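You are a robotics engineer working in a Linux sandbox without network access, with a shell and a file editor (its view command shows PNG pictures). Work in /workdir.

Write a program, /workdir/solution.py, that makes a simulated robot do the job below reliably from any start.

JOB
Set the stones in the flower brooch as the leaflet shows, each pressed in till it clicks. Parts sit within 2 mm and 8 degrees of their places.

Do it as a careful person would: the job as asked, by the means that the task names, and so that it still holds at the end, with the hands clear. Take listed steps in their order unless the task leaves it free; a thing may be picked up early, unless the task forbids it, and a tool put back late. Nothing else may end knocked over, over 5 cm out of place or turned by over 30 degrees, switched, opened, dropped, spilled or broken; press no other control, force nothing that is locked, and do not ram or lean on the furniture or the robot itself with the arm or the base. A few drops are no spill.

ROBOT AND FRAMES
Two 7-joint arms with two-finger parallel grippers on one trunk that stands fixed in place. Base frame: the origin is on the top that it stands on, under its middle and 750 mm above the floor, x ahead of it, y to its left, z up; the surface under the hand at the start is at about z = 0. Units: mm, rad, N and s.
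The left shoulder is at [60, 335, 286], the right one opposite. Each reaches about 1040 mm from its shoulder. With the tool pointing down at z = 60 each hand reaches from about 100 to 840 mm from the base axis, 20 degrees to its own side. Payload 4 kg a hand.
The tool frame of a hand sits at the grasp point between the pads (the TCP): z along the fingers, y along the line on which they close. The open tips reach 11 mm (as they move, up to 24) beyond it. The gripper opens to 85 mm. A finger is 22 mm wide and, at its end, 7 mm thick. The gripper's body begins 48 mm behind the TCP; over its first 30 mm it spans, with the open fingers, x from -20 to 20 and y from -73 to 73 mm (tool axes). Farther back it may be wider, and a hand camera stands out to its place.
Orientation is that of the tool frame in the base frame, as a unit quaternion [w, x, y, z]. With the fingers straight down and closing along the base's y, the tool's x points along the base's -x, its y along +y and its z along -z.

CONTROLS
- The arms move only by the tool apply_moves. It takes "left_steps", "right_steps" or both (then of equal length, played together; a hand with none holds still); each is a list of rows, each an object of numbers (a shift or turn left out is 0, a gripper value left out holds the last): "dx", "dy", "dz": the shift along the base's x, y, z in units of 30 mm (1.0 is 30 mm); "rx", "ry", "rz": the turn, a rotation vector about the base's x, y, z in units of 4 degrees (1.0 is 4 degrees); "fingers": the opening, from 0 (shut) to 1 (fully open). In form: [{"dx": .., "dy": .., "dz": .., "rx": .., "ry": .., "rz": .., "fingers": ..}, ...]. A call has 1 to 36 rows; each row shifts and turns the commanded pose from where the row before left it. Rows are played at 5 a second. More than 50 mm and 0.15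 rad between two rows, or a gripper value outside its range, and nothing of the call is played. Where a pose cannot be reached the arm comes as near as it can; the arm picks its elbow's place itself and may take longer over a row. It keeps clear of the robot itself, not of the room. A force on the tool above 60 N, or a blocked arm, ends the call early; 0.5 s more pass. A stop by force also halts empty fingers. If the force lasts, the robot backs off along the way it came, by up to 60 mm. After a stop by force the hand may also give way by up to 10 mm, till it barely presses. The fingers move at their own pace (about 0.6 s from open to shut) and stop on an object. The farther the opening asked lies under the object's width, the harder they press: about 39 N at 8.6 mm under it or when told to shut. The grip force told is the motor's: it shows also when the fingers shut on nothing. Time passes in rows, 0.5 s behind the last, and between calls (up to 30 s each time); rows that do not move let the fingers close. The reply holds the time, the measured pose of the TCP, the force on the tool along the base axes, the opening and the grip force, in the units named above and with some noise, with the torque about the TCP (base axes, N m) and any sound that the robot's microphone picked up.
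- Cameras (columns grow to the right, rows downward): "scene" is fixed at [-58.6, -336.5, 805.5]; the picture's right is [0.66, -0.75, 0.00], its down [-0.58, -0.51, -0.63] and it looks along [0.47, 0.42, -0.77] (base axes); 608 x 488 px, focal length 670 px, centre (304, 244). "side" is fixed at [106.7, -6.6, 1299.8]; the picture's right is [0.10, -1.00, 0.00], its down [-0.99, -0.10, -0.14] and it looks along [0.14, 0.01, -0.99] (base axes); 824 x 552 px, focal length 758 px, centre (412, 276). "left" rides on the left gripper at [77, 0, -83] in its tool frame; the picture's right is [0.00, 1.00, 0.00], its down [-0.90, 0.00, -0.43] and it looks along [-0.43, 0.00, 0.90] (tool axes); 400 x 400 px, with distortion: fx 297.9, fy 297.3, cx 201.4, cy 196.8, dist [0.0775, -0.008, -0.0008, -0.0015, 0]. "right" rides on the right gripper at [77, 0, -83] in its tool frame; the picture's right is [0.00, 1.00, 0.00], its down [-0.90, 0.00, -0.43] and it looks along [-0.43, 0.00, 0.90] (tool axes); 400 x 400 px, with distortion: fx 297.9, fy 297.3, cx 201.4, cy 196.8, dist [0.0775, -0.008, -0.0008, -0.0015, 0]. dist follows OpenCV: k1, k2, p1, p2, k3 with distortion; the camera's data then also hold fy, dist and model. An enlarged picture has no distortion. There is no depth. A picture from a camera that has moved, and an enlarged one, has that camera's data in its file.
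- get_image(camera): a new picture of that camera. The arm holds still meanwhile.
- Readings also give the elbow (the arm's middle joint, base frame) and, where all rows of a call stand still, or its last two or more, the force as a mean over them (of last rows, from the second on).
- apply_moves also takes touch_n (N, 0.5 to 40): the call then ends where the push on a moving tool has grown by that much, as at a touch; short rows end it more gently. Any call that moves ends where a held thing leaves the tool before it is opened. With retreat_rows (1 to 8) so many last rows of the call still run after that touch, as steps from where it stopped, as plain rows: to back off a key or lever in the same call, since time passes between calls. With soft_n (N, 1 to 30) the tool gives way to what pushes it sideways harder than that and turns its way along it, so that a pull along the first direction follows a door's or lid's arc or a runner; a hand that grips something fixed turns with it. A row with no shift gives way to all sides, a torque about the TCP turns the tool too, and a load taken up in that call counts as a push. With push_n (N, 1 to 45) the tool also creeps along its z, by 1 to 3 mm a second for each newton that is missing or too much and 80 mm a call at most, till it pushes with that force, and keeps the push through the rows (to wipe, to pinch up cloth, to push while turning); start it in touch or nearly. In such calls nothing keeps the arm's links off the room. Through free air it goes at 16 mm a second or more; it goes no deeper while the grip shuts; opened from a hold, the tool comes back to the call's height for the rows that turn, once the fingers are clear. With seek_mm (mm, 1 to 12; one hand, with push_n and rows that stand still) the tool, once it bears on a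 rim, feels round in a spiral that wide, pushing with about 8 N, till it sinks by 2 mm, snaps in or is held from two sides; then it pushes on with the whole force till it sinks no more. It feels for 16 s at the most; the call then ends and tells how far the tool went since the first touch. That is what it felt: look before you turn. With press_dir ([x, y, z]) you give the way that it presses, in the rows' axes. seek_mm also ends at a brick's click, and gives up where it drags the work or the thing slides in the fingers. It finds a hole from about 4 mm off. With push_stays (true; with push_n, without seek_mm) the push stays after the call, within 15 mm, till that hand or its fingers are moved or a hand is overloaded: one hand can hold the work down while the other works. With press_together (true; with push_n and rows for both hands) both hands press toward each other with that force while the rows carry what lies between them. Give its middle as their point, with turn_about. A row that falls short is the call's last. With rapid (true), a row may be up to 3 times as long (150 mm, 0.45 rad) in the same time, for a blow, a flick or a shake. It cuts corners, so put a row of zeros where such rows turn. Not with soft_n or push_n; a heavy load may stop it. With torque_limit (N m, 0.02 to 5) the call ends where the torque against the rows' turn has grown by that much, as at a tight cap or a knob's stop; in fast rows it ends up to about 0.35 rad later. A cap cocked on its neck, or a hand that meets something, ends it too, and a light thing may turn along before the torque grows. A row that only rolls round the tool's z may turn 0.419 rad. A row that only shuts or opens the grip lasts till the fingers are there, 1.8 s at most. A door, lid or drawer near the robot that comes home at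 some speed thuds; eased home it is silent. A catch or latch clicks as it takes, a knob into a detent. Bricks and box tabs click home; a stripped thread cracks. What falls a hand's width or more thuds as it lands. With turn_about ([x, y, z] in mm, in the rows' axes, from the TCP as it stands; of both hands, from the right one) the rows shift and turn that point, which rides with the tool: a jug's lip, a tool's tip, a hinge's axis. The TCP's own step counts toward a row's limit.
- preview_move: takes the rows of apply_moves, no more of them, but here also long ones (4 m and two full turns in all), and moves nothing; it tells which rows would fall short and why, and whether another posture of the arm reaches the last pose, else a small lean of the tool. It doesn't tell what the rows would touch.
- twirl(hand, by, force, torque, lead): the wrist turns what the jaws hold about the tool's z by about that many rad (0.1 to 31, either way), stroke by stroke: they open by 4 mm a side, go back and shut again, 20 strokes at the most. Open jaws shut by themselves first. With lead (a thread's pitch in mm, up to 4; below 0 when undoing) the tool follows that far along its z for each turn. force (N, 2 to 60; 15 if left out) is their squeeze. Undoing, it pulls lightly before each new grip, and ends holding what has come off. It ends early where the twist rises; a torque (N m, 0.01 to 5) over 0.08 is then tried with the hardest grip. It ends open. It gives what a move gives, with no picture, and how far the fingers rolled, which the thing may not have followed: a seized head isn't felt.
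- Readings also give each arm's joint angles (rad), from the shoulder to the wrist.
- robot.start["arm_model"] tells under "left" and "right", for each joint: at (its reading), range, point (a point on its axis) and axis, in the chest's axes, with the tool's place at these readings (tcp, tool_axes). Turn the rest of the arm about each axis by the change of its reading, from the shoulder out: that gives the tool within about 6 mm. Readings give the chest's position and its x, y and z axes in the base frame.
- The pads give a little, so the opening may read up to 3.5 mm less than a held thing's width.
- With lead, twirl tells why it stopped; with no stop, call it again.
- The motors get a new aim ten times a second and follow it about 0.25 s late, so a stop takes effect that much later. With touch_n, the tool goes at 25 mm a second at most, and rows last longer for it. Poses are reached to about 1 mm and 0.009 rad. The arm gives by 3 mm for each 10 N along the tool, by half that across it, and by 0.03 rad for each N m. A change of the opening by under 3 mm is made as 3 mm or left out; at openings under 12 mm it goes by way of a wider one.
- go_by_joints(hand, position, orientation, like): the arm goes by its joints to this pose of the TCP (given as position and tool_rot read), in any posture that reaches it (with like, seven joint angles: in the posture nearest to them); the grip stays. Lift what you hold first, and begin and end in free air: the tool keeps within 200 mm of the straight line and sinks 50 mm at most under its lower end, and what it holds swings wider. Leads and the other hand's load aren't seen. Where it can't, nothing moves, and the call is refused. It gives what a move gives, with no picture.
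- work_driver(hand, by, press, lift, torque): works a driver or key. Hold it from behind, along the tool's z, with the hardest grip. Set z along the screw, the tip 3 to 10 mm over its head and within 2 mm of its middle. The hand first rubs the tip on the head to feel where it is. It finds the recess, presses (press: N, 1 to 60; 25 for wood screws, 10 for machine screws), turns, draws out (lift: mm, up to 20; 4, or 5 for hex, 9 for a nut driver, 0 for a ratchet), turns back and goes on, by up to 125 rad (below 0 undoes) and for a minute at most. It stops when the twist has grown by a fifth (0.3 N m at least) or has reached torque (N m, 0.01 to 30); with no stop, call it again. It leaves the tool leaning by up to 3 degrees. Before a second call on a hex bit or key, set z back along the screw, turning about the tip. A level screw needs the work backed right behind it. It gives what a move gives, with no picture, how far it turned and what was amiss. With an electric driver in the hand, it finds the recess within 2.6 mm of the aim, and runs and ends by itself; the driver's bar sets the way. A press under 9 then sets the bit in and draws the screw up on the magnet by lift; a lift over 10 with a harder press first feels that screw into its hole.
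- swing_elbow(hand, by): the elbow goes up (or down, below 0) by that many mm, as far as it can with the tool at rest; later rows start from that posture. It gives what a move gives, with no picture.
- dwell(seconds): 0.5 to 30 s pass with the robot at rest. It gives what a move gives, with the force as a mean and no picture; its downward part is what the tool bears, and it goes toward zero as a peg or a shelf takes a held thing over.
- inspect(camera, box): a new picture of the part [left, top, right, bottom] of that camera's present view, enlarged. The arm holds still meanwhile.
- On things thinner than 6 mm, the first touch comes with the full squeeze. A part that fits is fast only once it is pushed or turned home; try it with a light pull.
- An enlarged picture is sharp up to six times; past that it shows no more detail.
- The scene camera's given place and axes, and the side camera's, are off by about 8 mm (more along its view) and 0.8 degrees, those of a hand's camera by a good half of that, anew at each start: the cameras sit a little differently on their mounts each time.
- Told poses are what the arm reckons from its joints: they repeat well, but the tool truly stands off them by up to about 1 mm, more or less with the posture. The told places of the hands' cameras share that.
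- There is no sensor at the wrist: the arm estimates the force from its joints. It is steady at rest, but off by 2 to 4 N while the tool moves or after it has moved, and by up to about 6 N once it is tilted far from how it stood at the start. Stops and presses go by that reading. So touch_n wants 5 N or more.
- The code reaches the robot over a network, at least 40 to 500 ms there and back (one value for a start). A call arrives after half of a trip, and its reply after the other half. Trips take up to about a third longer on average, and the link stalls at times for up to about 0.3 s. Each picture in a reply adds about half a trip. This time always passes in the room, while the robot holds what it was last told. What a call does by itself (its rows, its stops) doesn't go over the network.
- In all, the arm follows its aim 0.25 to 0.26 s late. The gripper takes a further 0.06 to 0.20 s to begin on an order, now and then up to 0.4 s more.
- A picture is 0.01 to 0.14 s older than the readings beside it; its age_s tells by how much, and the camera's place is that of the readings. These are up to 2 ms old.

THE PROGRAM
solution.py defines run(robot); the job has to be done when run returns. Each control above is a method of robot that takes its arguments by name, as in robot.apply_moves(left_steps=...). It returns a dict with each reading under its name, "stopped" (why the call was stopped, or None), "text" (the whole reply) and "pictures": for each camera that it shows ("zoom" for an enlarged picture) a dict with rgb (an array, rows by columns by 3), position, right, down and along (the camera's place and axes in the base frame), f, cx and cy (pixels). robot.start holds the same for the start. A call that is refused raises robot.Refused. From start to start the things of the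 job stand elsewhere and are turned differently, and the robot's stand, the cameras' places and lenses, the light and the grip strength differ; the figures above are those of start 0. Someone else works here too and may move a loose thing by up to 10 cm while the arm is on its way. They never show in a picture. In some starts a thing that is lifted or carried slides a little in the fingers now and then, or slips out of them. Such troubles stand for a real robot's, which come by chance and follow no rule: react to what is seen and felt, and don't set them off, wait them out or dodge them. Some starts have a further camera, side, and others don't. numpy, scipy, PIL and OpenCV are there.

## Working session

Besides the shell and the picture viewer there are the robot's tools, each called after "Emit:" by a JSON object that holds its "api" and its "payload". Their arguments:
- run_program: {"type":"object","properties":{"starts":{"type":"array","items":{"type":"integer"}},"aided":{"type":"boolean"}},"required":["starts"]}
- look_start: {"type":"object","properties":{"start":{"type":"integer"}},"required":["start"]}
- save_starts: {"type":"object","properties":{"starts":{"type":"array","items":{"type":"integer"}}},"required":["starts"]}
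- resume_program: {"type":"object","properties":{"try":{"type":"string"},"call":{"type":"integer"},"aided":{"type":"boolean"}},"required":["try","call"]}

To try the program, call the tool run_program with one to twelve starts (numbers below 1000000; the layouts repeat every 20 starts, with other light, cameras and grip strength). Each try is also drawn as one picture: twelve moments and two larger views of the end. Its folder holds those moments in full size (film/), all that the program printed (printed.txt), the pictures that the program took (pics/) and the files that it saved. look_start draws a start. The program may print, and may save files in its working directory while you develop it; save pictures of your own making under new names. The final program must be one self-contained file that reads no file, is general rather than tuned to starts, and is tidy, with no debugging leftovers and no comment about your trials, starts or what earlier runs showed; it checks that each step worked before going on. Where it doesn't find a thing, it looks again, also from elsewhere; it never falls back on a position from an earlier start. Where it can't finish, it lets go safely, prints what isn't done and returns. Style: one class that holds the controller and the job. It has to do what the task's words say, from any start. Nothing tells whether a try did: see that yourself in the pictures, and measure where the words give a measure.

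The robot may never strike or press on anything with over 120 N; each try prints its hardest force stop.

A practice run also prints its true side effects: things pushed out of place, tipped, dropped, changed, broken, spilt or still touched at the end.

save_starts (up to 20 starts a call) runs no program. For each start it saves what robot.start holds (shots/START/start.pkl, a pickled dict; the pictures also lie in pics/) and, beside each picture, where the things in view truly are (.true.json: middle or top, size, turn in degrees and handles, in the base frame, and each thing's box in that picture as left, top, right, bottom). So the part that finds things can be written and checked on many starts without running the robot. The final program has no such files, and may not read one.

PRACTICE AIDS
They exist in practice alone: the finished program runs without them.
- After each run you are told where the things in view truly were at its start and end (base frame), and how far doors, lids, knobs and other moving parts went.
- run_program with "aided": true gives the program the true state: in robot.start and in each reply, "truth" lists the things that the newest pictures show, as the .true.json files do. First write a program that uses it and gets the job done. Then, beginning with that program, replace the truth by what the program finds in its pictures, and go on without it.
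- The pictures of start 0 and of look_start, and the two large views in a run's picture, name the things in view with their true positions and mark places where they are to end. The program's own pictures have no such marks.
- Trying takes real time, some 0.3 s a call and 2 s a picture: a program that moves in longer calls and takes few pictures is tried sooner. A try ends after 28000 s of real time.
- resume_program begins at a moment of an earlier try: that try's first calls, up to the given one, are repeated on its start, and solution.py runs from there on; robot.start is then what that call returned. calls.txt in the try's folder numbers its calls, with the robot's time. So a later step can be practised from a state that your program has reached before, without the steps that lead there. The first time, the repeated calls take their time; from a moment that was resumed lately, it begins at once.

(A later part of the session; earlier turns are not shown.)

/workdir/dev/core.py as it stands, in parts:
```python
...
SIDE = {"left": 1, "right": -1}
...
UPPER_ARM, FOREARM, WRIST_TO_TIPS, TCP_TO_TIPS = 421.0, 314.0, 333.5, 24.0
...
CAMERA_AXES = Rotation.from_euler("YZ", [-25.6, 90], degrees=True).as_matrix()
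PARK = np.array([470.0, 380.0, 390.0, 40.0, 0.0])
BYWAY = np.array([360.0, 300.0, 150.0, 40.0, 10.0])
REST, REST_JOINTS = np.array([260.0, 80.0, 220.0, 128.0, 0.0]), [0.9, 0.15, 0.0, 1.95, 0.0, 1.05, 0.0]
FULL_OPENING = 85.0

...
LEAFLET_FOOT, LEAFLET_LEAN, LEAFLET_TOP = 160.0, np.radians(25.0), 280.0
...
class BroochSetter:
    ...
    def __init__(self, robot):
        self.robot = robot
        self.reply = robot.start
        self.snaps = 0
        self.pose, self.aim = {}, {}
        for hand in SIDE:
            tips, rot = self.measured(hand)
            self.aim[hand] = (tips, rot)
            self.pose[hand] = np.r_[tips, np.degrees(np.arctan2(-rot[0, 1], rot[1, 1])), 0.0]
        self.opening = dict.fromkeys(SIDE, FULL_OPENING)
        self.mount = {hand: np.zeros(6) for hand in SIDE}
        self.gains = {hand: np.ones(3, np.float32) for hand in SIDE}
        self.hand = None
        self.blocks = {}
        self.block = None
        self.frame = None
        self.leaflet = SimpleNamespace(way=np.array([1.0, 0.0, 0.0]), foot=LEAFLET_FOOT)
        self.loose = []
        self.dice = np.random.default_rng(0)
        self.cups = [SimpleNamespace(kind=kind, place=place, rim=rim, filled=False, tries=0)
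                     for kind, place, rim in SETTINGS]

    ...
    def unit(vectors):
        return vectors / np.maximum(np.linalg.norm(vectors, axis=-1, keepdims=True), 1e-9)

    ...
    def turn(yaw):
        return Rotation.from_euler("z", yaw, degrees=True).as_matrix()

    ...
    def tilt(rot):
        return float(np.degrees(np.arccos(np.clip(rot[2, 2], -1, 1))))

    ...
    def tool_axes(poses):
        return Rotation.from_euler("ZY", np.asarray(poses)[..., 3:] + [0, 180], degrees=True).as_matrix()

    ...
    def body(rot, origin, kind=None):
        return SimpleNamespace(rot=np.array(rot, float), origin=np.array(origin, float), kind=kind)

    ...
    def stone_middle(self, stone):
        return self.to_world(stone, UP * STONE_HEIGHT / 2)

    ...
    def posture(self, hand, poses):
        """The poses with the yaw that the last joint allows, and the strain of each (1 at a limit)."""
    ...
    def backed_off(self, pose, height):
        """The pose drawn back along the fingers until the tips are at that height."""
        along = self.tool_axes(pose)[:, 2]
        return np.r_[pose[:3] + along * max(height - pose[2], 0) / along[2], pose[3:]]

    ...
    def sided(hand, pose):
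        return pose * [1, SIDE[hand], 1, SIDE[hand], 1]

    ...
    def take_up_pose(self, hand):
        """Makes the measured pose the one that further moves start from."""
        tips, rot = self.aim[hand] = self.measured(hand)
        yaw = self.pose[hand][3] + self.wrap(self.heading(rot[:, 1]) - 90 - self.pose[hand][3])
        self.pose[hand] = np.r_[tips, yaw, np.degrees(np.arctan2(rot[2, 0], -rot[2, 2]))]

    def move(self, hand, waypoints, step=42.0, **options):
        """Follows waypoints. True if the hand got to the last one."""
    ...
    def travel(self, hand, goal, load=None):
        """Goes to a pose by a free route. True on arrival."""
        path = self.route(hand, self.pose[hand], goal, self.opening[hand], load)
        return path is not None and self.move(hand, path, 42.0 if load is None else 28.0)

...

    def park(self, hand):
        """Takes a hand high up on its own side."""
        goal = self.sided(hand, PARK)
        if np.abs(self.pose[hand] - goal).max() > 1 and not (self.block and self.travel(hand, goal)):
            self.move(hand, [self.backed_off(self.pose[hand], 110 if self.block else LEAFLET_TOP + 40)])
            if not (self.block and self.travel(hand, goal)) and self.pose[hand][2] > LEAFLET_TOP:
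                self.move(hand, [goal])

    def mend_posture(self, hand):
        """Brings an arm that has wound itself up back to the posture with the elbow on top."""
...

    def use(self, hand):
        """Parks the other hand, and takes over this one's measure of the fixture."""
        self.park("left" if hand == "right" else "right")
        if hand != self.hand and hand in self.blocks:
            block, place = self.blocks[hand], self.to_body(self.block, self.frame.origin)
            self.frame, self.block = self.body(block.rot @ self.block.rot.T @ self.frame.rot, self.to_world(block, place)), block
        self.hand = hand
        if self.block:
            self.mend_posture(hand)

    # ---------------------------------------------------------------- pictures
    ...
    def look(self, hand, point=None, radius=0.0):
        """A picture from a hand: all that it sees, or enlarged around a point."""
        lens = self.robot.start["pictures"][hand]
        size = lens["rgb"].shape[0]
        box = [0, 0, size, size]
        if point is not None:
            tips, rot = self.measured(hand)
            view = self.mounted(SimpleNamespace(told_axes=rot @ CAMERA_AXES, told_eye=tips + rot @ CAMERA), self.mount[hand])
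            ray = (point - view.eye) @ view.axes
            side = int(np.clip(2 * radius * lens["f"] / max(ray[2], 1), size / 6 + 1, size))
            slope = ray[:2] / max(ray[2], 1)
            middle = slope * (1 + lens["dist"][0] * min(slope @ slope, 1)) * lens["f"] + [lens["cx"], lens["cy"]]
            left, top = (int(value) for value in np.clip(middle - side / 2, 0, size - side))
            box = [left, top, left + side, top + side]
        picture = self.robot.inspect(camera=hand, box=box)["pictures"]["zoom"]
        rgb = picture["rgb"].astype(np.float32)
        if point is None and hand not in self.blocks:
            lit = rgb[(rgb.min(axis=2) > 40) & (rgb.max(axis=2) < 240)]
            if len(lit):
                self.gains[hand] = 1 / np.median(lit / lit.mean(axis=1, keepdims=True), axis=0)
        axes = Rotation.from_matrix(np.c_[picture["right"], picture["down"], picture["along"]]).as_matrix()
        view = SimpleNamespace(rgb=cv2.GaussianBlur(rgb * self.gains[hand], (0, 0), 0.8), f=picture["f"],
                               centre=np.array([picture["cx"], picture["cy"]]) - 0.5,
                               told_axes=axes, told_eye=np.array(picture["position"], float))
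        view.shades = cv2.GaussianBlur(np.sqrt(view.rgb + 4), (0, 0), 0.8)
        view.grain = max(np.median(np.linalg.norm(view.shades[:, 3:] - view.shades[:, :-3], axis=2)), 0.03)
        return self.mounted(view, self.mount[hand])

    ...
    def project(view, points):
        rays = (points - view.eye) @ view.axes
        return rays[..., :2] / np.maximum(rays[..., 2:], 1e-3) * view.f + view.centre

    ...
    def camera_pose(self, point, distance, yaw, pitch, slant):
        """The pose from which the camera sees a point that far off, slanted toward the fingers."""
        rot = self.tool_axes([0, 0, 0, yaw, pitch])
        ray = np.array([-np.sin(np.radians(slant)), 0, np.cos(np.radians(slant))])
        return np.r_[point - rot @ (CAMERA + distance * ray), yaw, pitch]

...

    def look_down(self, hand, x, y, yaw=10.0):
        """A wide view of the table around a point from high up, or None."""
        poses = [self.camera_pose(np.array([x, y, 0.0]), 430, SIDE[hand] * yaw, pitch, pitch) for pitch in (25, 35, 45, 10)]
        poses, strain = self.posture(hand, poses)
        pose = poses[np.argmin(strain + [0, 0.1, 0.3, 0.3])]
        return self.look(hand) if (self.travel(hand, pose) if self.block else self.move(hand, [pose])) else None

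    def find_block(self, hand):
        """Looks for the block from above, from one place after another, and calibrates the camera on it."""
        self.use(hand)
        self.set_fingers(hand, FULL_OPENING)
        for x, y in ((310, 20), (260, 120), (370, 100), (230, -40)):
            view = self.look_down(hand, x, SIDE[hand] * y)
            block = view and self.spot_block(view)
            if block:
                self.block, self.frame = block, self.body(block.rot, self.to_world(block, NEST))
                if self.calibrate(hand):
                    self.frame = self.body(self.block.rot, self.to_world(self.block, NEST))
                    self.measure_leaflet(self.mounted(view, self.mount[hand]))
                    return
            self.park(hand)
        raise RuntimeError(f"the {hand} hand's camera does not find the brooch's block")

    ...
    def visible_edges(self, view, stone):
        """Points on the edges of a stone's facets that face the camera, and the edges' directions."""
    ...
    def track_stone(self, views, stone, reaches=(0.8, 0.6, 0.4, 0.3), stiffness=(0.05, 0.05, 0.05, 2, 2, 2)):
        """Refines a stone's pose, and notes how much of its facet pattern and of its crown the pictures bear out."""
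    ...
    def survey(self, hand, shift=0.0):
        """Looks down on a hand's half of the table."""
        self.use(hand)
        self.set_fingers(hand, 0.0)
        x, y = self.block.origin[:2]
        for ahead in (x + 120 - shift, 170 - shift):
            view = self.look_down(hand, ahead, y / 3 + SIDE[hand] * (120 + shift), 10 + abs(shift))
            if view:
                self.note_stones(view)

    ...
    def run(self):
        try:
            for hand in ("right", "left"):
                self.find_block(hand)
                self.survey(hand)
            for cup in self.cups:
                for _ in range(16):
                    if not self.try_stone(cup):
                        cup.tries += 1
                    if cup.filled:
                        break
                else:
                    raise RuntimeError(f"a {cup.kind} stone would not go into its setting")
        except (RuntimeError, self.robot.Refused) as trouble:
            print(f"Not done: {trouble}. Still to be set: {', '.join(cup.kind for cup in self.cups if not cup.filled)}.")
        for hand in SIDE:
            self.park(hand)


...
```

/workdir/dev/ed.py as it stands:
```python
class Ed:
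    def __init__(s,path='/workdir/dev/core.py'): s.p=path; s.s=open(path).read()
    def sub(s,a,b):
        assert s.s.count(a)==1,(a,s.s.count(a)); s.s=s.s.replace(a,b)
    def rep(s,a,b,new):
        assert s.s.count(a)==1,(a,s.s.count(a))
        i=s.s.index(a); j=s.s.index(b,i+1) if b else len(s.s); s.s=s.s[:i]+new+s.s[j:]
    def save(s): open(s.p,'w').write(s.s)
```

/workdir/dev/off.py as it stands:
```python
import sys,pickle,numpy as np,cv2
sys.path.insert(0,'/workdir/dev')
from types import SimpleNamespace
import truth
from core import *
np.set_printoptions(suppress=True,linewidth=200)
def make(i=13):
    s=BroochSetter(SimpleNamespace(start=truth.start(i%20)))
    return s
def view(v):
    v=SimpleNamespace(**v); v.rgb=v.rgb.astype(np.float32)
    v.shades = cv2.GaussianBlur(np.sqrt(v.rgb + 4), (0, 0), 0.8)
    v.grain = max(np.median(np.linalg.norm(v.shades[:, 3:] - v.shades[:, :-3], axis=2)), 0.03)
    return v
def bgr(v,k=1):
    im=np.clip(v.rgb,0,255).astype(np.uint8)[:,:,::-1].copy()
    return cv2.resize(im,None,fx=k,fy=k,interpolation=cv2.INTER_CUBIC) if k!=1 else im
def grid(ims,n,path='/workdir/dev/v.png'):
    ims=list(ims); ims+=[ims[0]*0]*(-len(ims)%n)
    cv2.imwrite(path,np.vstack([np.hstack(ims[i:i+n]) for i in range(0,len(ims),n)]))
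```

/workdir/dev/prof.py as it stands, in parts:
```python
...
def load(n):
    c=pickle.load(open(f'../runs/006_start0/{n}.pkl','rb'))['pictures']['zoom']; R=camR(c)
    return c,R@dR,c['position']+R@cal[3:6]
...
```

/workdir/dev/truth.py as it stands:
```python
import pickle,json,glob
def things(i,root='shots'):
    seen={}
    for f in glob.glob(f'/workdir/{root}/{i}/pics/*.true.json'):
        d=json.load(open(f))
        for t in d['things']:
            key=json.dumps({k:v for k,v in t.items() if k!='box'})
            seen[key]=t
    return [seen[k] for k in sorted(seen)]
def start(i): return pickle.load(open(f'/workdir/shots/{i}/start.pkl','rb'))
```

```bash
cd /workdir/dev && python3 - <<'EOF'
from ed import Ed
e=Ed()
e.sub('''PARK = np.array([470.0, 380.0, 390.0, 40.0, 0.0])
BYWAY = np.array([360.0, 300.0, 150.0, 40.0, 10.0])
REST, REST_JOINTS = np.array([260.0, 80.0, 220.0, 128.0, 0.0]), [0.9, 0.15, 0.0, 1.95, 0.0, 1.05, 0.0]
''','''PARK, PARK_JOINTS = np.array([470.0, 380.0, 390.0, 40.0, 0.0]), [-0.1, 0.25, 0.0, 1.25, 0.0, 1.65, 2.55]
BYWAY = np.array([360.0, 300.0, 150.0, 40.0, 10.0])
''')
e.rep('''    def park(self, hand):''','''    def use(self, hand):''','''    def is_wound_up(self, hand):
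        """Whether an arm has left the posture with the elbow on top, for which its reach is reckoned."""
        joints = self.reply[hand + "_joint angles"]
        return joints[1] < -0.1 or abs(joints[0]) > 2.5 or abs(joints[2]) > 1.7 or abs(joints[4]) > 2.2

    def park(self, hand):
        """Takes a hand high up on its own side, where the arm is unwound by its joints if need be."""
        goal = self.sided(hand, PARK)
        if np.abs(self.pose[hand] - goal).max() > 1 and not (self.block and self.travel(hand, goal)):
            self.move(hand, [self.backed_off(self.pose[hand], 110 if self.block else LEAFLET_TOP + 40)])
            unturned = np.r_[goal[:3], self.pose[hand][3], 0.0]
            if not (self.block and self.travel(hand, unturned)) and self.pose[hand][2] > LEAFLET_TOP:
                self.move(hand, [unturned])
        if (self.is_wound_up(hand) or np.abs(self.pose[hand] - goal).max() > 1) and self.pose[hand][2] > 105:
            rot = self.tool_axes(goal)
            try:
                self.reply = self.robot.go_by_joints(
                    hand=hand, position=(goal[:3] - TCP_TO_TIPS * rot[:, 2]).tolist(),
                    orientation=np.roll(Rotation.from_matrix(rot).as_quat(), 1).tolist(), like=PARK_JOINTS)
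            except self.robot.Refused:
                return
            self.pose[hand] = goal
            self.take_up_pose(hand)
            if np.abs(self.pose[hand] - goal).max() < 5:
                self.pose[hand] = goal

''')
e.sub('''        self.hand = hand
        if self.block:
            self.mend_posture(hand)
''','''        self.hand = hand
        if self.is_wound_up(hand):
            self.park(hand)
''')
e.sub('''        view.grain = max(np.median(np.linalg.norm(view.shades[:, 3:] - view.shades[:, :-3], axis=2)), 0.03)''',
'''        view.grain = max(2.6 * np.percentile(np.linalg.norm(view.shades[:, 3:] - view.shades[:, :-3], axis=2), 10), 0.04)''')
e.sub('''        try:
            for hand in ("right", "left"):
                self.find_block(hand)''','''        try:
            for hand in SIDE:
                self.park(hand)
            for hand in ("right", "left"):
                self.find_block(hand)''')
e.rep('''    def look_down(self''','''    def find_block(self''','''    def look_down(self, hand, x, y):
        """A wide view of the table around a point from high up, or None."""
        angles = np.array(list(itertools.product((10, 35, 60, 100, 140, 180), (25, 35, 45, 10, -5, -20))), float)
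        poses, strain = self.posture(hand, [self.camera_pose(np.array([x, y, 0.0]), 430, SIDE[hand] * yaw, pitch, max(pitch, 10))
                                            for yaw, pitch in angles])
        cost = strain + np.abs(poses[:, 3]) / 150 + np.abs(angles[:, 1] - 28) / 70
        for pose in poses[np.argsort(np.where(strain < 1, cost, np.inf))[:min(4, (strain < 1).sum())]]:
            if self.travel(hand, pose) if self.block else self.move(hand, [pose]):
                return self.look(hand)
        return None

''')
e.sub('''            view = self.look_down(hand, ahead, y / 3 + SIDE[hand] * (120 + shift), 10 + abs(shift))''','''            view = self.look_down(hand, ahead, y / 3 + SIDE[hand] * (120 + shift))''')
e.save()
import re
s=open('off.py').read()
s=s.replace("max(np.median(np.linalg.norm(v.shades[:, 3:] - v.shades[:, :-3], axis=2)), 0.03)","max(2.6*np.percentile(np.linalg.norm(v.shades[:, 3:] - v.shades[:, :-3], axis=2),10), 0.04)")
open('off.py','w').write(s)
EOF
cat > t_look.py <<'EOF'
from off import *
import itertools
s=make(0)
def best(hand,x,y):
    angles = np.array(list(itertools.product((10, 35, 60, 100, 140, 180), (25, 35, 45, 10, -5, -20))), float)
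    poses, strain = s.posture(hand, [s.camera_pose(np.array([x, y, 0.0]), 430, SIDE[hand] * yaw, pitch, max(pitch, 10)) for yaw, pitch in angles])
    cost = strain + np.abs(poses[:, 3]) / 150 + np.abs(angles[:, 1] - 28) / 70
    o=np.argsort(np.where(strain < 1, cost, np.inf))[:min(2, (strain < 1).sum())]
    print(x,y,[(poses[i].round().astype(int).tolist(),round(float(strain[i]),2)) for i in o])
for x, y in ((310, 20), (260, 120), (370, 100), (230, -40)): best('left',x,y)
for bx,by in ((190,50),(290,-50),(290,50)):
  for shift in (0,45,-45,90):
    for ahead in (bx + 120 - shift, 170 - shift): best('left',ahead,by/3+120+shift)
EOF
python3 t_look.py
```

```text
310 20 [([334, 24, 300, 10, 25], 0.0), ([312, 20, 298, 10, 35], 0.03)]
260 120 [([284, 124, 300, 10, 25], 0.15), ([261, 121, 298, 35, 35], 0.0)]
370 100 [([390, 114, 300, 35, 25], 0.0), ([394, 104, 300, 10, 25], 0.2)]
230 -40 [([254, -36, 300, 10, 25], 0.0), ([232, -40, 298, 10, 35], 0.0)]
310 136.66666666666666 [([330, 151, 300, 35, 25], 0.0), ([311, 138, 298, 35, 35], 0.0)]
170 136.66666666666666 [([172, 137, 298, 10, 35], 0.22), ([149, 133, 300, 10, 45], 0.3)]
265 181.66666666666666 [([266, 183, 298, 35, 35], 0.08), ([289, 186, 300, 10, 25], 0.42)]
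125 181.66666666666666 [([104, 178, 300, 10, 45], 0.68), ([143, 77, 298, 100, -20], 0.0)]
355 91.66666666666666 [([379, 96, 300, 10, 25], 0.16), ([375, 106, 300, 35, 25], 0.0)]
215 91.66666666666666 [([239, 96, 300, 10, 25], 0.0), ([217, 92, 298, 10, 35], 0.08)]
220 226.66666666666666 [([244, 231, 300, 10, 25], 0.61), ([222, 227, 298, 10, 35], 0.66)]
80 226.66666666666666 [([98, 122, 298, 100, -20], 0.7)]
410 103.33333333333333 [([430, 117, 300, 35, 25], 0.0), ([411, 104, 298, 35, 35], 0.0)]
170 103.33333333333333 [([172, 104, 298, 10, 35], 0.04), ([149, 100, 300, 10, 45], 0.17)]
365 148.33333333333331 [([385, 162, 300, 35, 25], 0.0), ([366, 149, 298, 35, 35], 0.0)]
125 148.33333333333331 [([104, 145, 300, 10, 45], 0.42), ([72, 56, 298, 60, -20], 0.0)]
455 58.33333333333333 [([475, 72, 300, 35, 25], 0.07), ([467, 80, 300, 60, 25], 0.0)]
215 58.33333333333333 [([239, 63, 300, 10, 25], 0.0), ([217, 59, 298, 10, 35], 0.0)]
320 193.33333333333331 [([340, 207, 300, 35, 25], 0.02), ([321, 194, 298, 35, 35], 0.12)]
80 193.33333333333331 [([98, 89, 298, 100, -20], 0.07), ([27, 101, 298, 60, -20], 0.43)]
410 136.66666666666666 [([430, 151, 300, 35, 25], 0.0), ([411, 138, 298, 35, 35], 0.0)]
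170 136.66666666666666 [([172, 137, 298, 10, 35], 0.22), ([149, 133, 300, 10, 45], 0.3)]
365 181.66666666666666 [([385, 196, 300, 35, 25], 0.0), ([366, 183, 298, 35, 35], 0.06)]
125 181.66666666666666 [([104, 178, 300, 10, 45], 0.68), ([143, 77, 298, 100, -20], 0.0)]
455 91.66666666666666 [([475, 106, 300, 35, 25], 0.0), ([467, 113, 300, 60, 25], 0.0)]
215 91.66666666666666 [([239, 96, 300, 10, 25], 0.0), ([217, 92, 298, 10, 35], 0.08)]
320 226.66666666666666 [([340, 241, 300, 35, 25], 0.16), ([321, 228, 298, 60, 35], 0.0)]
80 226.66666666666666 [([98, 122, 298, 100, -20], 0.7)]
```

```bash
cd /workdir && sed -n '/^\[190\]/,/^\[260\]/p' runs/011_start17/log.txt | cut -c1-220; grep -E "FAILED|NOT SEEN|== try|plan|mount|preview|GO BY|left the" runs/011_start1{3,8}/log.txt | cut -c17-230
```

```text
[190] == try 3 purple True filled t=282
[197] pose purple mid [92.2  3.2  7.8] tilt 135 yaw -138 low -0.6 merit 57/0.72 | truth [[93.0, 2.0, 8.0], 163.0, 136] 0.2s
[199]   plan ('right', [89.7, -1.4, 9.2, -118.0, -45.0], 27.4, 'PUT', [289.0, 126.7, 21.1, -195.0, 52.0], 6.1) 1.8s
[202]    pre shift [ 1.9  -0.8  -0.84] purple mid [94.1  2.4  7.4] tilt 136 yaw -138 low -1.0 merit 81/0.75 | truth [[93.0, 2.0, 8.0], 163.0, 136]
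[203]      feel 8.0 left 4.5 off [1.28 2.49 3.49] z 11.9 [-0.1, -0.9, 0.5]
[205]   pick FAILED 28.1 0.0
[205] == try 4 purple False  t=317
[212] pose purple mid [142.9  80.4  18.1] tilt 0 yaw 73 low 11.8 merit 87/0.74 | truth [[142.0, 80.0, 18.0], -47.0, 0] 0.2s
[213]   plan ('right', [140.0, 77.6, 16.3, -137.0, 0.0], 28.0, 'SET', [230.4, -65.7, 36.9, -149.5, 0.0], 0.0) 0.1s
[216]    pre shift [-0.05  0.07  0.02] purple mid [142.8  80.4  18.3] tilt 0 yaw 73 low 12.0 merit 96/0.76 | truth [[142.0, 80.0, 18.0], -47.0, 0]
[217]      feel 8.0 left 0.0 off [ 0.06 -0.27 -0.29] z 16.0 [-0.5, -0.8, -0.5]
[219]   pick [4.16 0.05 4.01] 18.0 18.1
[221]    frame True [ 2.77  0.76 -0.06] [-0.01  0.07  0.54] 115
[222]    grip shift [ 0.23 -0.1  -0.16] purple mid [209.7 -78.2  74.6] tilt 0 yaw 61 low 68.3 merit 91/0.80 | truth [[208.0, -79.0, 74.0], -59.0, 0]
[224]      feel 8.0 left 0.0 off [-0.19 -0.36 -0.29] z 41.5 [-0.6, -1.3, 0.6]
[225]      feel 6.0 left 5.3 off [0.02 0.12 5.31] z 36.6 [-0.6, -2.0, 0.1]
[228]    cup [ 0.1  0.1 -0.5] purple mid [233.9 -63.1  38.3] tilt 1 yaw 90 low 32.0 merit 42/0.33 | truth [[233.0, -64.0, 39.0], -60.0, 0] 
[231]      feel 8.0 left 0.0 off [0.29 0.36 0.01] z 47.6 [-0.4, -0.4, 0.4]
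[232]      apply_moves ['heard: snap']
[232]      feel 24.0 left 20.5 off [ 0.24 -0.33 20.51] z 43.6 [-0.3, -1.5, 0.1]
[234] == try 4 purple True filled t=358
[241] pose purple mid [93.5  2.1  6.8] tilt 136 yaw -139 low -1.5 merit 50/0.67 | truth [[93.0, 2.0, 8.0], 163.0, 136] 0.2s
[242]   plan ('right', [91.1, -2.5, 9.0, -117.6, -45.0], 27.4, 'PUT', [171.3, 155.8, 20.7, -195.0, 52.0], 6.4) 1.7s
[245]    pre shift [ 0.28  0.01 -0.55] purple mid [93.8  2.1  7.4] tilt 136 yaw -138 low -0.9 merit 77/0.74 | truth [[93.0, 2.0, 8.0], 163.0, 136]
[246]      feel 8.0 left 0.0 off [-0.63  0.53  1.37] z 9.8 [-2.7, 0.4, 3.7]
[248]   pick [-0.98  0.   -2.  ] 17.6 19.6
[250]      feel 6.0 left 4.1 off [ 0.53 -0.22  4.05] z 20.7 [-0.1, -1.8, 0.7]
[252] == try 5 purple True  t=393
[259] pose purple mid [167.3 157.7  18.3] tilt 0 yaw -2 low 12.0 merit 98/0.81 | truth [[166.0, 157.0, 18.0], 59.0, 0] 0.2s
[260]   plan ('right', [170.7, 155.6, 16.4, -211.5, 0.0], 28.0, 'SET', [287.1, -64.9, 36.8, -209.6, 0.0], 0.0) 0.1s
/log.txt:[22] mount right 6 0.19 [ 0.06  0.28 -0.36] [-2.7  2.  -0.1] [288.85  50.51   0.24] -0.02
/log.txt:[48] mount left 6 0.33 [0.24 0.07 0.38] [ 0.4 -3.9 -1.2] [289.27  48.78   0.61] -0.22
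/log.txt:[61]   plan ('left', [363.7, -19.8, 16.3, 133.6, 0.0], 28.0, 'SET', [329.2, 63.0, 37.5, 209.8, 0.0], 0.0) 0.1s
/log.txt:[82] == try 0 pink True filled t=111
/log.txt:[91]   plan ('right', [442.7, -85.8, 3.7, -0.1, 0.0], 27.4, 'PUT', [338.8, -54.5, 23.8, -15.0, -45.0], 9.0) 2.1s
/log.txt:[101] == try 1 pink True  t=148
/log.txt:[109]   plan ('right', [323.7, -50.0, 16.4, -28.9, 0.0], 28.0, 'SET', [279.3, 64.9, 37.0, -30.0, 0.0], 0.0) 0.1s
/log.txt:[130] == try 1 pink True filled t=184
/log.txt:[138]   plan ('right', [359.0, -147.6, 16.3, -87.0, 0.0], 28.0, 'SET', [303.6, 21.7, 37.0, -90.1, 0.0], 0.0) 0.1s
/log.txt:[161] == try 2 pink True filled t=229
/log.txt:[169]   plan ('right', [291.7, 205.4, 16.2, -89.5, 0.0], 28.0, 'SET', [304.7, 82.7, 36.9, -90.6, 0.0], 0.0) 0.1s
/log.txt:[192] == try 3 purple True filled t=272
/log.txt:[201]   plan ('left', [219.0, -158.1, 16.3, 19.9, 0.0], 28.0, 'SET', [276.4, 32.4, 37.4, 29.6, 0.0], 0.0) 0.1s
/log.txt:[222] == try 4 purple True filled t=317
/log.txt:[230]   plan ('left', [179.5, -224.3, 4.3, 118.2, 0.0], 28.0, 'SET', [334.4, 32.1, 37.3, 149.3, 0.0], 0.0) 0.1s
/log.txt:[253] == try 5 purple True filled t=363
/log.txt:[261]   plan ('left', [398.9, 180.1, 17.4, 133.9, 0.0], 32.0, 'SET', [305.7, 49.5, 41.4, 120.1, 0.0], 0.0) 0.1s
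/log.txt:[284] == try 6 amber True filled t=405
/log.txt:[292]   plan ('left', [153.2, -148.7, 3.8, 185.4, 10.0], 38.6, 'PUT', [218.5, -156.0, 23.6, 180.0, -45.0], 9.3) 1.4s
/log.txt:[302] == try 7 green True  t=434
/log.txt:[310]   plan ('left', [230.6, -155.1, 16.4, 87.1, 0.0], 25.6, 'SET', [247.6, 28.8, 37.5, 90.1, 0.0], 0.0) 0.0s
/log.txt:[331] == try 7 green True filled t=475
/log.txt:[22] mount right 6 0.13 [-0.19  0.21 -0.7 ] [-1.2  4.5  0.3] [189.44  -0.45   0.03] 0.18
/log.txt:[48] mount left 6 0.32 [ 0.72 -0.1   0.25] [2.9 4.7 0.6] [190.9    0.69   1.19] 0.17
/log.txt:[62]   plan ('right', [255.3, 79.4, 16.3, -103.2, 0.0], 28.0, 'SET', [229.3, 14.1, 36.9, -149.8, 0.0], 0.0) 0.1s
/log.txt:[83] == try 0 pink True filled t=125
/log.txt:[92]   plan ('left', [258.5, -163.9, 16.6, -13.7, 0.0], 28.0, 'SET', [180.8, 15.3, 38.0, -29.8, 0.0], 0.0) 0.1s
/log.txt:[113] == try 1 pink True filled t=174
/log.txt:[121]   plan ('left', [317.7, -163.7, 16.5, 71.6, 0.0], 28.0, 'SET', [207.1, -27.5, 37.9, 90.1, 0.0], 0.0) 0.1s
/log.txt:[142] == try 2 pink True filled t=220
/log.txt:[151]   plan ('right', [86.2, 45.3, 15.8, -105.4, -10.0], 27.4, 'PUT', [119.1, 104.3, 15.9, -105.0, -10.0], 3.4) 1.0s
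/log.txt:[161] == try 3 purple True  t=256
/log.txt:[169]   plan ('right', [118.6, 108.8, 16.3, -90.0, 0.0], 28.0, 'SET', [203.9, 34.0, 37.0, -88.9, 0.0], 0.0) 0.1s
/log.txt:[190] == try 3 purple True filled t=300
/log.txt:[199]   plan ('left', [156.8, -170.2, 16.6, 15.9, 0.0], 28.0, 'SET', [177.0, -15.2, 38.0, 30.6, 0.0], 0.0) 0.1s
/log.txt:[220] == try 4 purple True filled t=350
/log.txt:[228]   plan ('left', [315.3, 200.1, 16.8, 152.8, 0.0], 28.0, 'SET', [234.2, -16.1, 38.0, 149.9, 0.0], 0.0) 0.1s
/log.txt:[249] == try 5 purple True filled t=396
/log.txt:[257]   plan ('left', [322.0, 126.6, 17.6, 190.5, 0.0], 32.0, 'SET', [206.9, 1.4, 42.0, 180.5, 0.0], 0.0) 0.1s
/log.txt:[278] == try 6 amber True filled t=439
/log.txt:[286]   plan ('left', [83.7, -4.9, 19.1, 200.3, -30.0], 25.6, 'PUT', [121.2, -104.5, 20.0, 195.0, -30.0], 4.1) 0.6s
/log.txt:[296] == try 7 green True  t=475
/log.txt:[304]   plan ('left', [130.3, -101.6, 16.6, 195.2, 0.0], 25.6, 'SET', [149.5, -20.1, 38.0, 90.0, 0.0], 0.0) 0.0s
/log.txt:[325] == try 7 green True filled t=519
```

```bash
cd /workdir/dev && cat > t_search.py <<'EOF'
from off import *
import glob,time,itertools
def field(view,mm,blur):
    dx,dy=(cv2.Sobel(view.shades,-1,*o)/8*3 for o in ((1,0),(0,1)))
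    z=((dx+1j*dy)**2).sum(axis=2); m=np.abs(z)
    z=z/(m+cv2.GaussianBlur(m,(0,0),0.5/mm)+(3*view.grain)**2)
    return cv2.GaussianBlur(np.dstack([z.real,z.imag]).astype(np.float32),(0,0),blur/mm)
def score_map(s,view,F,stone,shifts):
    p,t=s.visible_edges(view,stone)
    a=s.project(view,p); d=s.unit(s.project(view,p+0.1*t)-a); way=-(d[:,0]+1j*d[:,1])**2
    pix=(a+shifts[:,None]).astype(np.float32)
    v=cv2.remap(F,pix[...,0],pix[...,1],cv2.INTER_NEAREST)
    return (v[...,0]@way.real+v[...,1]@way.imag)/np.sqrt(len(p))
def search(s,views,kind,near,blur=0.35,top=24,span=9):
    angles=[(az,t,sp-az) for t in range(0,181,10) for az in np.linspace(0,360,max(1,round(36*np.sin(np.radians(t)))),endpoint=False) for sp in range(0,180 if kind=='green' else 30,10)]
    rots=Rotation.from_euler('ZYZ',angles,degrees=True).as_matrix()
    mm=[np.linalg.norm(near-v.eye)/v.f for v in views]; Fs=[field(v,m,blur) for v,m in zip(views,mm)]
    st=np.arange(-span,span+.1,0.6); G=np.array(list(itertools.product(st,st)))
    sight=s.unit(near-views[0].eye); ac=s.unit(np.cross(views[0].axes[:,1],sight)); S=G@[ac,np.cross(sight,ac)]
    sh0=s.project(views[0],near+S)-s.project(views[0],near)
    D=np.array(list(itertools.product(np.arange(-14,14.1,0.8),(-1,-.5,0,.5,1))))@[sight,s.unit(np.cross(sight,near-views[1].eye))]
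    out=[]
    for rot in rots:
        stone=s.body(rot,near-rot[:,2]*6.25,kind)
        a=score_map(s,views[0],Fs[0],stone,sh0); stone.origin+=S[a.argmax()]
        b=score_map(s,views[1],Fs[1],stone,s.project(views[1],stone.origin+D)-s.project(views[1],stone.origin)); stone.origin+=D[b.argmax()]
        out.append((a.max()+b.max(),stone))
    out.sort(key=lambda o:-o[0])
    fits=[s.track_stone(views,o[1],(1.2,.8,.6,.4,.3)) for o in out[:top]]
    return out,fits
if __name__=='__main__':
    s=make(0); rng=np.random.default_rng(0)
    for f in sys.argv[1:]:
        d=pickle.load(open(f,'rb')); views=[view(v) for v in d['views']]
        near=d['near']+rng.normal(0,2.5,3)
        t=time.time(); out,fits=search(s,views,d['kind'],near); k=int(np.argmax([x.merit for x in fits])); b=fits[k]
        others=[x.merit for x in fits if np.linalg.norm(s.stone_middle(x)-s.stone_middle(b))>2 or abs(s.tilt(x.rot)-s.tilt(b.rot))>8]
        print(f[8:],d['kind'],'rank',k,'score',round(out[k][0],2),'top',round(out[0][0],2),'100th',round(out[100][0],2),s.stone_middle(b).round(1),round(s.tilt(b.rot)),'merit',round(b.merit),round(b.crown,2),'false',round(max(others+[-99])),'old',d['out'] and round(d['out'].merit),d['truth'],f'{time.time()-t:.1f}s')
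EOF
python3 t_search.py ../runs/011_start17/*_pose.pkl ../runs/010_start9/*_pose.pkl
```

```text
011_start17/d0059_pose.pkl pink rank 4 score 3.5 top 4.46 100th 2.54 [372.3  17.6  19.4] 0 merit 92 0.76 false 33 old 90 [[373.0, 16.0, 18.0], -151.0, 0] 2.2s
011_start17/d0088_pose.pkl pink rank 12 score 3.54 top 5.16 100th 2.93 [ 285.8 -244.4   18.4] 0 merit 110 0.97 false 32 old 110 [[286.0, -246.0, 18.0], -70.0, 0] 2.7s
011_start17/d0104_pose.pkl pink rank 14 score 3.7 top 4.69 100th 3.06 [ 354.2 -219.7   17.9] 0 merit 99 0.86 false 34 old 98 [[353.0, -220.0, 18.0], 131.0, 0] 2.8s
011_start17/d0137_pose.pkl pink rank 0 score 4.49 top 4.49 100th 2.91 [ 249.2 -196.3   18.7] 0 merit 108 0.94 false 33 old 108 [[250.0, -198.0, 18.0], -63.0, 0] 2.6s
011_start17/d0168_pose.pkl purple rank 2 score 4.23 top 4.3 100th 3.07 [ 294.9 -123.3   18.7] 0 merit 98 0.82 false 32 old 96 [[295.0, -125.0, 18.0], -174.0, 0] 2.3s
011_start17/d0197_pose.pkl purple rank 1 score 3.88 top 3.9 100th 2.93 [92.2  3.2  7.8] 136 merit 58 0.74 false 17 old 57 [[93.0, 2.0, 8.0], 163.0, 136] 2.6s
011_start17/d0212_pose.pkl purple rank 22 score 3.72 top 4.77 100th 3.13 [142.9  80.3  18.1] 0 merit 89 0.75 false 30 old 87 [[142.0, 80.0, 18.0], -47.0, 0] 3.0s
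011_start17/d0241_pose.pkl purple rank 6 score 3.74 top 4.73 100th 3.16 [93.5  2.1  6.8] 136 merit 51 0.67 false 19 old 50 [[93.0, 2.0, 8.0], 163.0, 136] 3.0s
011_start17/d0259_pose.pkl purple rank 12 score 3.58 top 5.21 100th 2.96 [167.3 157.6  18.3] 0 merit 98 0.82 false 31 old 98 [[166.0, 157.0, 18.0], 59.0, 0] 2.3s
011_start17/d0288_pose.pkl amber rank 13 score 3.39 top 4.2 100th 2.92 [352.4  62.7  18.9] 0 merit 96 0.77 false 23 old 95 [[353.0, 61.0, 18.0], 126.0, 0] 2.7s
011_start17/d0311_pose.pkl amber rank 7 score 3.19 top 3.39 100th 2.77 [255.5 -51.6  46.5] 140 merit 18 0.8 false 17 old -3 [[256.0, -49.0, 42.0], 120.0, 0] 2.9s
010_start9/d0059_pose.pkl pink rank 22 score 3.4 top 4.64 100th 2.96 [397.5 -10.8  20. ] 0 merit 86 0.77 false 31 old 80 [[397.0, -10.0, 18.0], 36.0, 0] 2.7s
010_start9/d0090_pose.pkl pink rank 0 score 3.93 top 3.93 100th 2.87 [452.9 103.    7.6] 180 merit 39 0.0 false 20 old 45 [[453.0, 105.0, 6.0], -105.0, 180] 2.4s
010_start9/d0104_pose.pkl pink rank 16 score 3.34 top 4.31 100th 2.79 [ 343.  -171.7   18.8] 0 merit 84 0.75 false 28 old 79 [[344.0, -172.0, 18.0], 178.0, 0] 2.8s
010_start9/d0135_pose.pkl pink rank 1 score 4.08 top 4.2 100th 2.91 [452.3 102.9   7.3] 180 merit 41 0.0 false 21 old 48 [[453.0, 105.0, 6.0], -105.0, 180] 2.5s
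010_start9/d0149_pose.pkl pink rank 1 score 3.99 top 4.04 100th 2.92 [452.4 102.7   7.6] 180 merit 42 0.0 false 21 old 48 [[453.0, 105.0, 6.0], -105.0, 180] 2.8s
010_start9/d0162_pose.pkl pink rank 1 score 4.12 top 4.28 100th 2.98 [452.4 102.6   7.7] 180 merit 42 0.0 false 21 old 48 [[453.0, 105.0, 6.0], -105.0, 180] 2.2s
010_start9/d0185_pose.pkl pink rank 7 score 3.66 top 4.2 100th 2.98 [452.7 102.8   7.5] 180 merit 42 0.0 false 20 old 48 [[453.0, 105.0, 6.0], -105.0, 180] 2.6s
010_start9/d0208_pose.pkl pink rank 12 score 3.49 top 4.46 100th 2.95 [452.9 103.1   7.7] 180 merit 40 0.0 false 17 old 48 [[453.0, 105.0, 6.0], -105.0, 180] 2.5s
010_start9/d0241_pose.pkl pink rank 7 score 3.8 top 4.54 100th 3.36 [304.9  18.3  38.6] 179 merit 34 0.0 false 26 old 38 [[305.0, 20.0, 37.0], -30.0, 180] 2.5s
010_start9/d0284_pose.pkl pink rank 6 score 4.06 top 4.41 100th 3.53 [304.6  19.2  38.2] 179 merit 36 0.0 false 24 old 41 [[304.0, 21.0, 37.0], -30.0, 180] 2.6s
010_start9/d0297_pose.pkl pink rank 0 score 4.37 top 4.37 100th 3.32 [304.6  19.1  38.2] 179 merit 34 0.0 false 24 old 39 [[304.0, 21.0, 37.0], -30.0, 180] 2.2s
010_start9/d0310_pose.pkl pink rank 3 score 3.97 top 4.48 100th 3.31 [304.7  18.9  37.9] 178 merit 34 0.0 false 19 old 38 [[304.0, 21.0, 37.0], -30.0, 180] 2.6s
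010_start9/d0325_pose.pkl pink rank 18 score 3.09 top 4.26 100th 2.75 [306.2  23.6  40.1] 136 merit 44 0.0 false 19 old 17 [[306.0, 25.0, 39.0], -20.0, 136] 2.5s
010_start9/d0344_pose.pkl pink rank 0 score 4.44 top 4.44 100th 1.81 [341.1 -53.6  21.8] 90 merit 67 0.73 false 17 old 65 [[342.0, -54.0, 21.0], 0.0, 90] 2.5s
010_start9/d0362_pose.pkl pink rank 3 score 3.46 top 4.3 100th 2.6 [220.8 152.7  19.1] 0 merit 68 0.6 false 26 old 69 [[222.0, 153.0, 18.0], 60.0, 0] 2.5s
010_start9/d0394_pose.pkl purple rank 4 score 3.68 top 3.99 100th 2.75 [332.5 -26.   19. ] 0 merit 90 0.81 false 30 old 81 [[334.0, -26.0, 18.0], -25.0, 0] 2.4s
010_start9/d0426_pose.pkl purple rank 16 score 3.22 top 3.88 100th 2.75 [456.6 140.9   7.3] 171 merit 42 0.0 false 15 old 48 [[458.0, 140.0, 7.0], 37.0, 171] 2.6s
010_start9/d0444_pose.pkl purple rank 10 score 2.85 top 4.45 100th 2.31 [216.4 156.4  20.7] 90 merit 52 0.81 false 21 old 56 [[218.0, 156.0, 21.0], 70.0, 90] 3.2s
010_start9/d0462_pose.pkl purple rank 2 score 3.79 top 4.65 100th 2.79 [228.9 188.2  18.7] 1 merit 86 0.73 false 30 old 78 [[230.0, 188.0, 18.0], 120.0, 0] 2.6s
010_start9/d0529_pose.pkl purple rank 0 score 4.35 top 4.35 100th 2.94 [301.  283.1  18.5] 0 merit 78 0.69 false 30 old 76 [[302.0, 283.0, 18.0], 2.0, 0] 2.2s
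010_start9/d0565_pose.pkl amber rank 3 score 3.5 top 4.27 100th 2.75 [290.  166.1  19.1] 0 merit 79 0.66 false 20 old 77 [[291.0, 166.0, 18.0], 12.0, 0] 2.6s
010_start9/d0595_pose.pkl green rank 1 score 3.86 top 3.97 100th 2.64 [213.5 -97.5  19.5] 0 merit 91 0.84 false 28 old 81 [[213.0, -96.0, 18.0], -47.0, 0] 13.4s
010_start9/d0628_pose.pkl green rank 16 score 3.64 top 4.46 100th 3.2 [249.6  28.5  40.5] 0 merit 85 0.78 false 28 old 72 [[249.0, 30.0, 39.0], -89.0, 0] 14.0s
```

```bash
cd /workdir/dev && cat > t_search2.py <<'EOF'
from t_search import *
import t_search
s=make(0); rng=np.random.default_rng(0)
def ang(a,b,kind):
    return min(np.degrees(Rotation.from_matrix(a.T@b@s.turn(k)).magnitude()) for k in range(0,360,180 if kind=='green' else 30))
for f in sys.argv[1:]:
    d=pickle.load(open(f,'rb')); views=[view(v) for v in d['views']]
    near=d['near']+rng.normal(0,2.5,3)
    if 'd0311' in f:
        ref=max([s.track_stone(views,s.body(s.turn(y),[256+dx,-47.5+dy,35.7],'amber'),(1.2,.8,.6,.4,.3)) for y in (0,10,20) for dx in (-1,0,1) for dy in (-1,0,1)],key=lambda x:x.merit)
    else: ref=s.track_stone(views,d['out'])
    print(f[8:],'ref',s.stone_middle(ref).round(1),round(s.tilt(ref.rot)),round(ref.merit),round(ref.crown,2))
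    for blur in (0.2,0.35):
        out,fits=search(s,views,d['kind'],near,blur,top=1)
        good=[(k,round(o[0],2),round(ang(o[1].rot,ref.rot,d['kind']))) for k,o in enumerate(out) if np.linalg.norm(s.stone_middle(o[1])-s.stone_middle(ref))<2 and ang(o[1].rot,ref.rot,d['kind'])<13][:3]
        print('   ',blur,good,[(round(o[0],2),round(s.tilt(o[1].rot))) for o in out[:6]])
EOF
python3 t_search2.py ../runs/011_start17/d0{088,212,311}_pose.pkl ../runs/010_start9/d0{059,241,325,426}_pose.pkl
```

```text
011_start17/d0088_pose.pkl ref [ 285.8 -244.4   18.5] 0 109 0.97
    0.2 [(0, np.float64(6.11), 0), (2, np.float64(4.94), 10), (3, np.float64(4.77), 10)] [(np.float64(6.11), 0), (np.float64(5.01), 180), (np.float64(4.94), 10), (np.float64(4.77), 10), (np.float64(4.6), 10), (np.float64(4.58), 170)]
    0.35 [(0, np.float64(4.56), 0), (4, np.float64(3.96), 10), (7, np.float64(3.81), 10)] [(np.float64(4.56), 0), (np.float64(4.3), 180), (np.float64(4.0), 170), (np.float64(3.99), 170), (np.float64(3.96), 10), (np.float64(3.85), 170)]
011_start17/d0212_pose.pkl ref [142.9  80.4  18.1] 0 87 0.74
    0.2 [(0, np.float64(6.6), 3), (1, np.float64(5.3), 11), (3, np.float64(5.1), 10)] [(np.float64(6.6), 0), (np.float64(5.3), 10), (np.float64(5.29), 180), (np.float64(5.1), 10), (np.float64(4.94), 170), (np.float64(4.94), 170)]
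    0.35 [(0, np.float64(5.01), 3), (2, np.float64(4.32), 11), (10, np.float64(4.09), 10)] [(np.float64(5.01), 0), (np.float64(4.74), 180), (np.float64(4.32), 10), (np.float64(4.31), 170), (np.float64(4.27), 170), (np.float64(4.26), 170)]
011_start17/d0311_pose.pkl ref [256.7 -49.1  43.3] 3 29 0.31
    0.2 [(144, np.float64(2.87), 7)] [(np.float64(3.6), 170), (np.float64(3.56), 170), (np.float64(3.48), 150), (np.float64(3.47), 150), (np.float64(3.46), 180), (np.float64(3.46), 160)]
    0.35 [(258, np.float64(2.45), 7), (451, np.float64(2.27), 8)] [(np.float64(3.3), 170), (np.float64(3.24), 170), (np.float64(3.21), 150), (np.float64(3.18), 140), (np.float64(3.16), 150), (np.float64(3.16), 160)]
010_start9/d0059_pose.pkl ref [397.5 -10.8  20. ] 0 86 0.77
    0.2 [(0, np.float64(4.89), 3), (11, np.float64(4.04), 7), (15, np.float64(3.96), 11)] [(np.float64(4.89), 0), (np.float64(4.73), 180), (np.float64(4.57), 170), (np.float64(4.29), 170), (np.float64(4.19), 180), (np.float64(4.17), 170)]
    0.35 [(2, np.float64(3.83), 3), (19, np.float64(3.28), 11), (26, np.float64(3.23), 11)] [(np.float64(4.09), 180), (np.float64(3.91), 170), (np.float64(3.83), 0), (np.float64(3.77), 170), (np.float64(3.69), 180), (np.float64(3.69), 170)]
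010_start9/d0241_pose.pkl ref [304.8  18.5  41. ] 3 15 0.07
    0.2 [(942, np.float64(2.65), 11), (1007, np.float64(2.59), 7), (1016, np.float64(2.58), 10)] [(np.float64(4.58), 180), (np.float64(4.36), 170), (np.float64(4.3), 170), (np.float64(4.22), 170), (np.float64(4.2), 170), (np.float64(4.14), 160)]
    0.35 [(1067, np.float64(2.28), 11), (1078, np.float64(2.27), 7), (1082, np.float64(2.26), 10)] [(np.float64(3.97), 180), (np.float64(3.83), 170), (np.float64(3.81), 170), (np.float64(3.76), 170), (np.float64(3.74), 170), (np.float64(3.71), 170)]
010_start9/d0325_pose.pkl ref [306.9  22.8  41.2] 153 11 0.0
    0.2 [(208, np.float64(2.84), 6), (248, np.float64(2.79), 8), (379, np.float64(2.67), 12)] [(np.float64(5.53), 140), (np.float64(4.15), 140), (np.float64(4.05), 140), (np.float64(4.02), 140), (np.float64(3.98), 130), (np.float64(3.84), 150)]
    0.35 [(159, np.float64(2.6), 6), (182, np.float64(2.56), 8), (318, np.float64(2.43), 12)] [(np.float64(4.59), 140), (np.float64(3.64), 140), (np.float64(3.63), 140), (np.float64(3.38), 140), (np.float64(3.31), 130), (np.float64(3.26), 150)]
010_start9/d0426_pose.pkl ref [456.6 140.9   7.3] 171 42 0.0
    0.2 [(0, np.float64(4.85), 5), (1, np.float64(4.73), 10), (2, np.float64(4.64), 11)] [(np.float64(4.85), 170), (np.float64(4.73), 180), (np.float64(4.64), 180), (np.float64(4.55), 170), (np.float64(4.49), 170), (np.float64(4.38), 170)]
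    0.35 [(0, np.float64(3.98), 5), (1, np.float64(3.9), 10), (3, np.float64(3.76), 7)] [(np.float64(3.98), 170), (np.float64(3.9), 180), (np.float64(3.8), 170), (np.float64(3.76), 170), (np.float64(3.74), 170), (np.float64(3.73), 180)]
```

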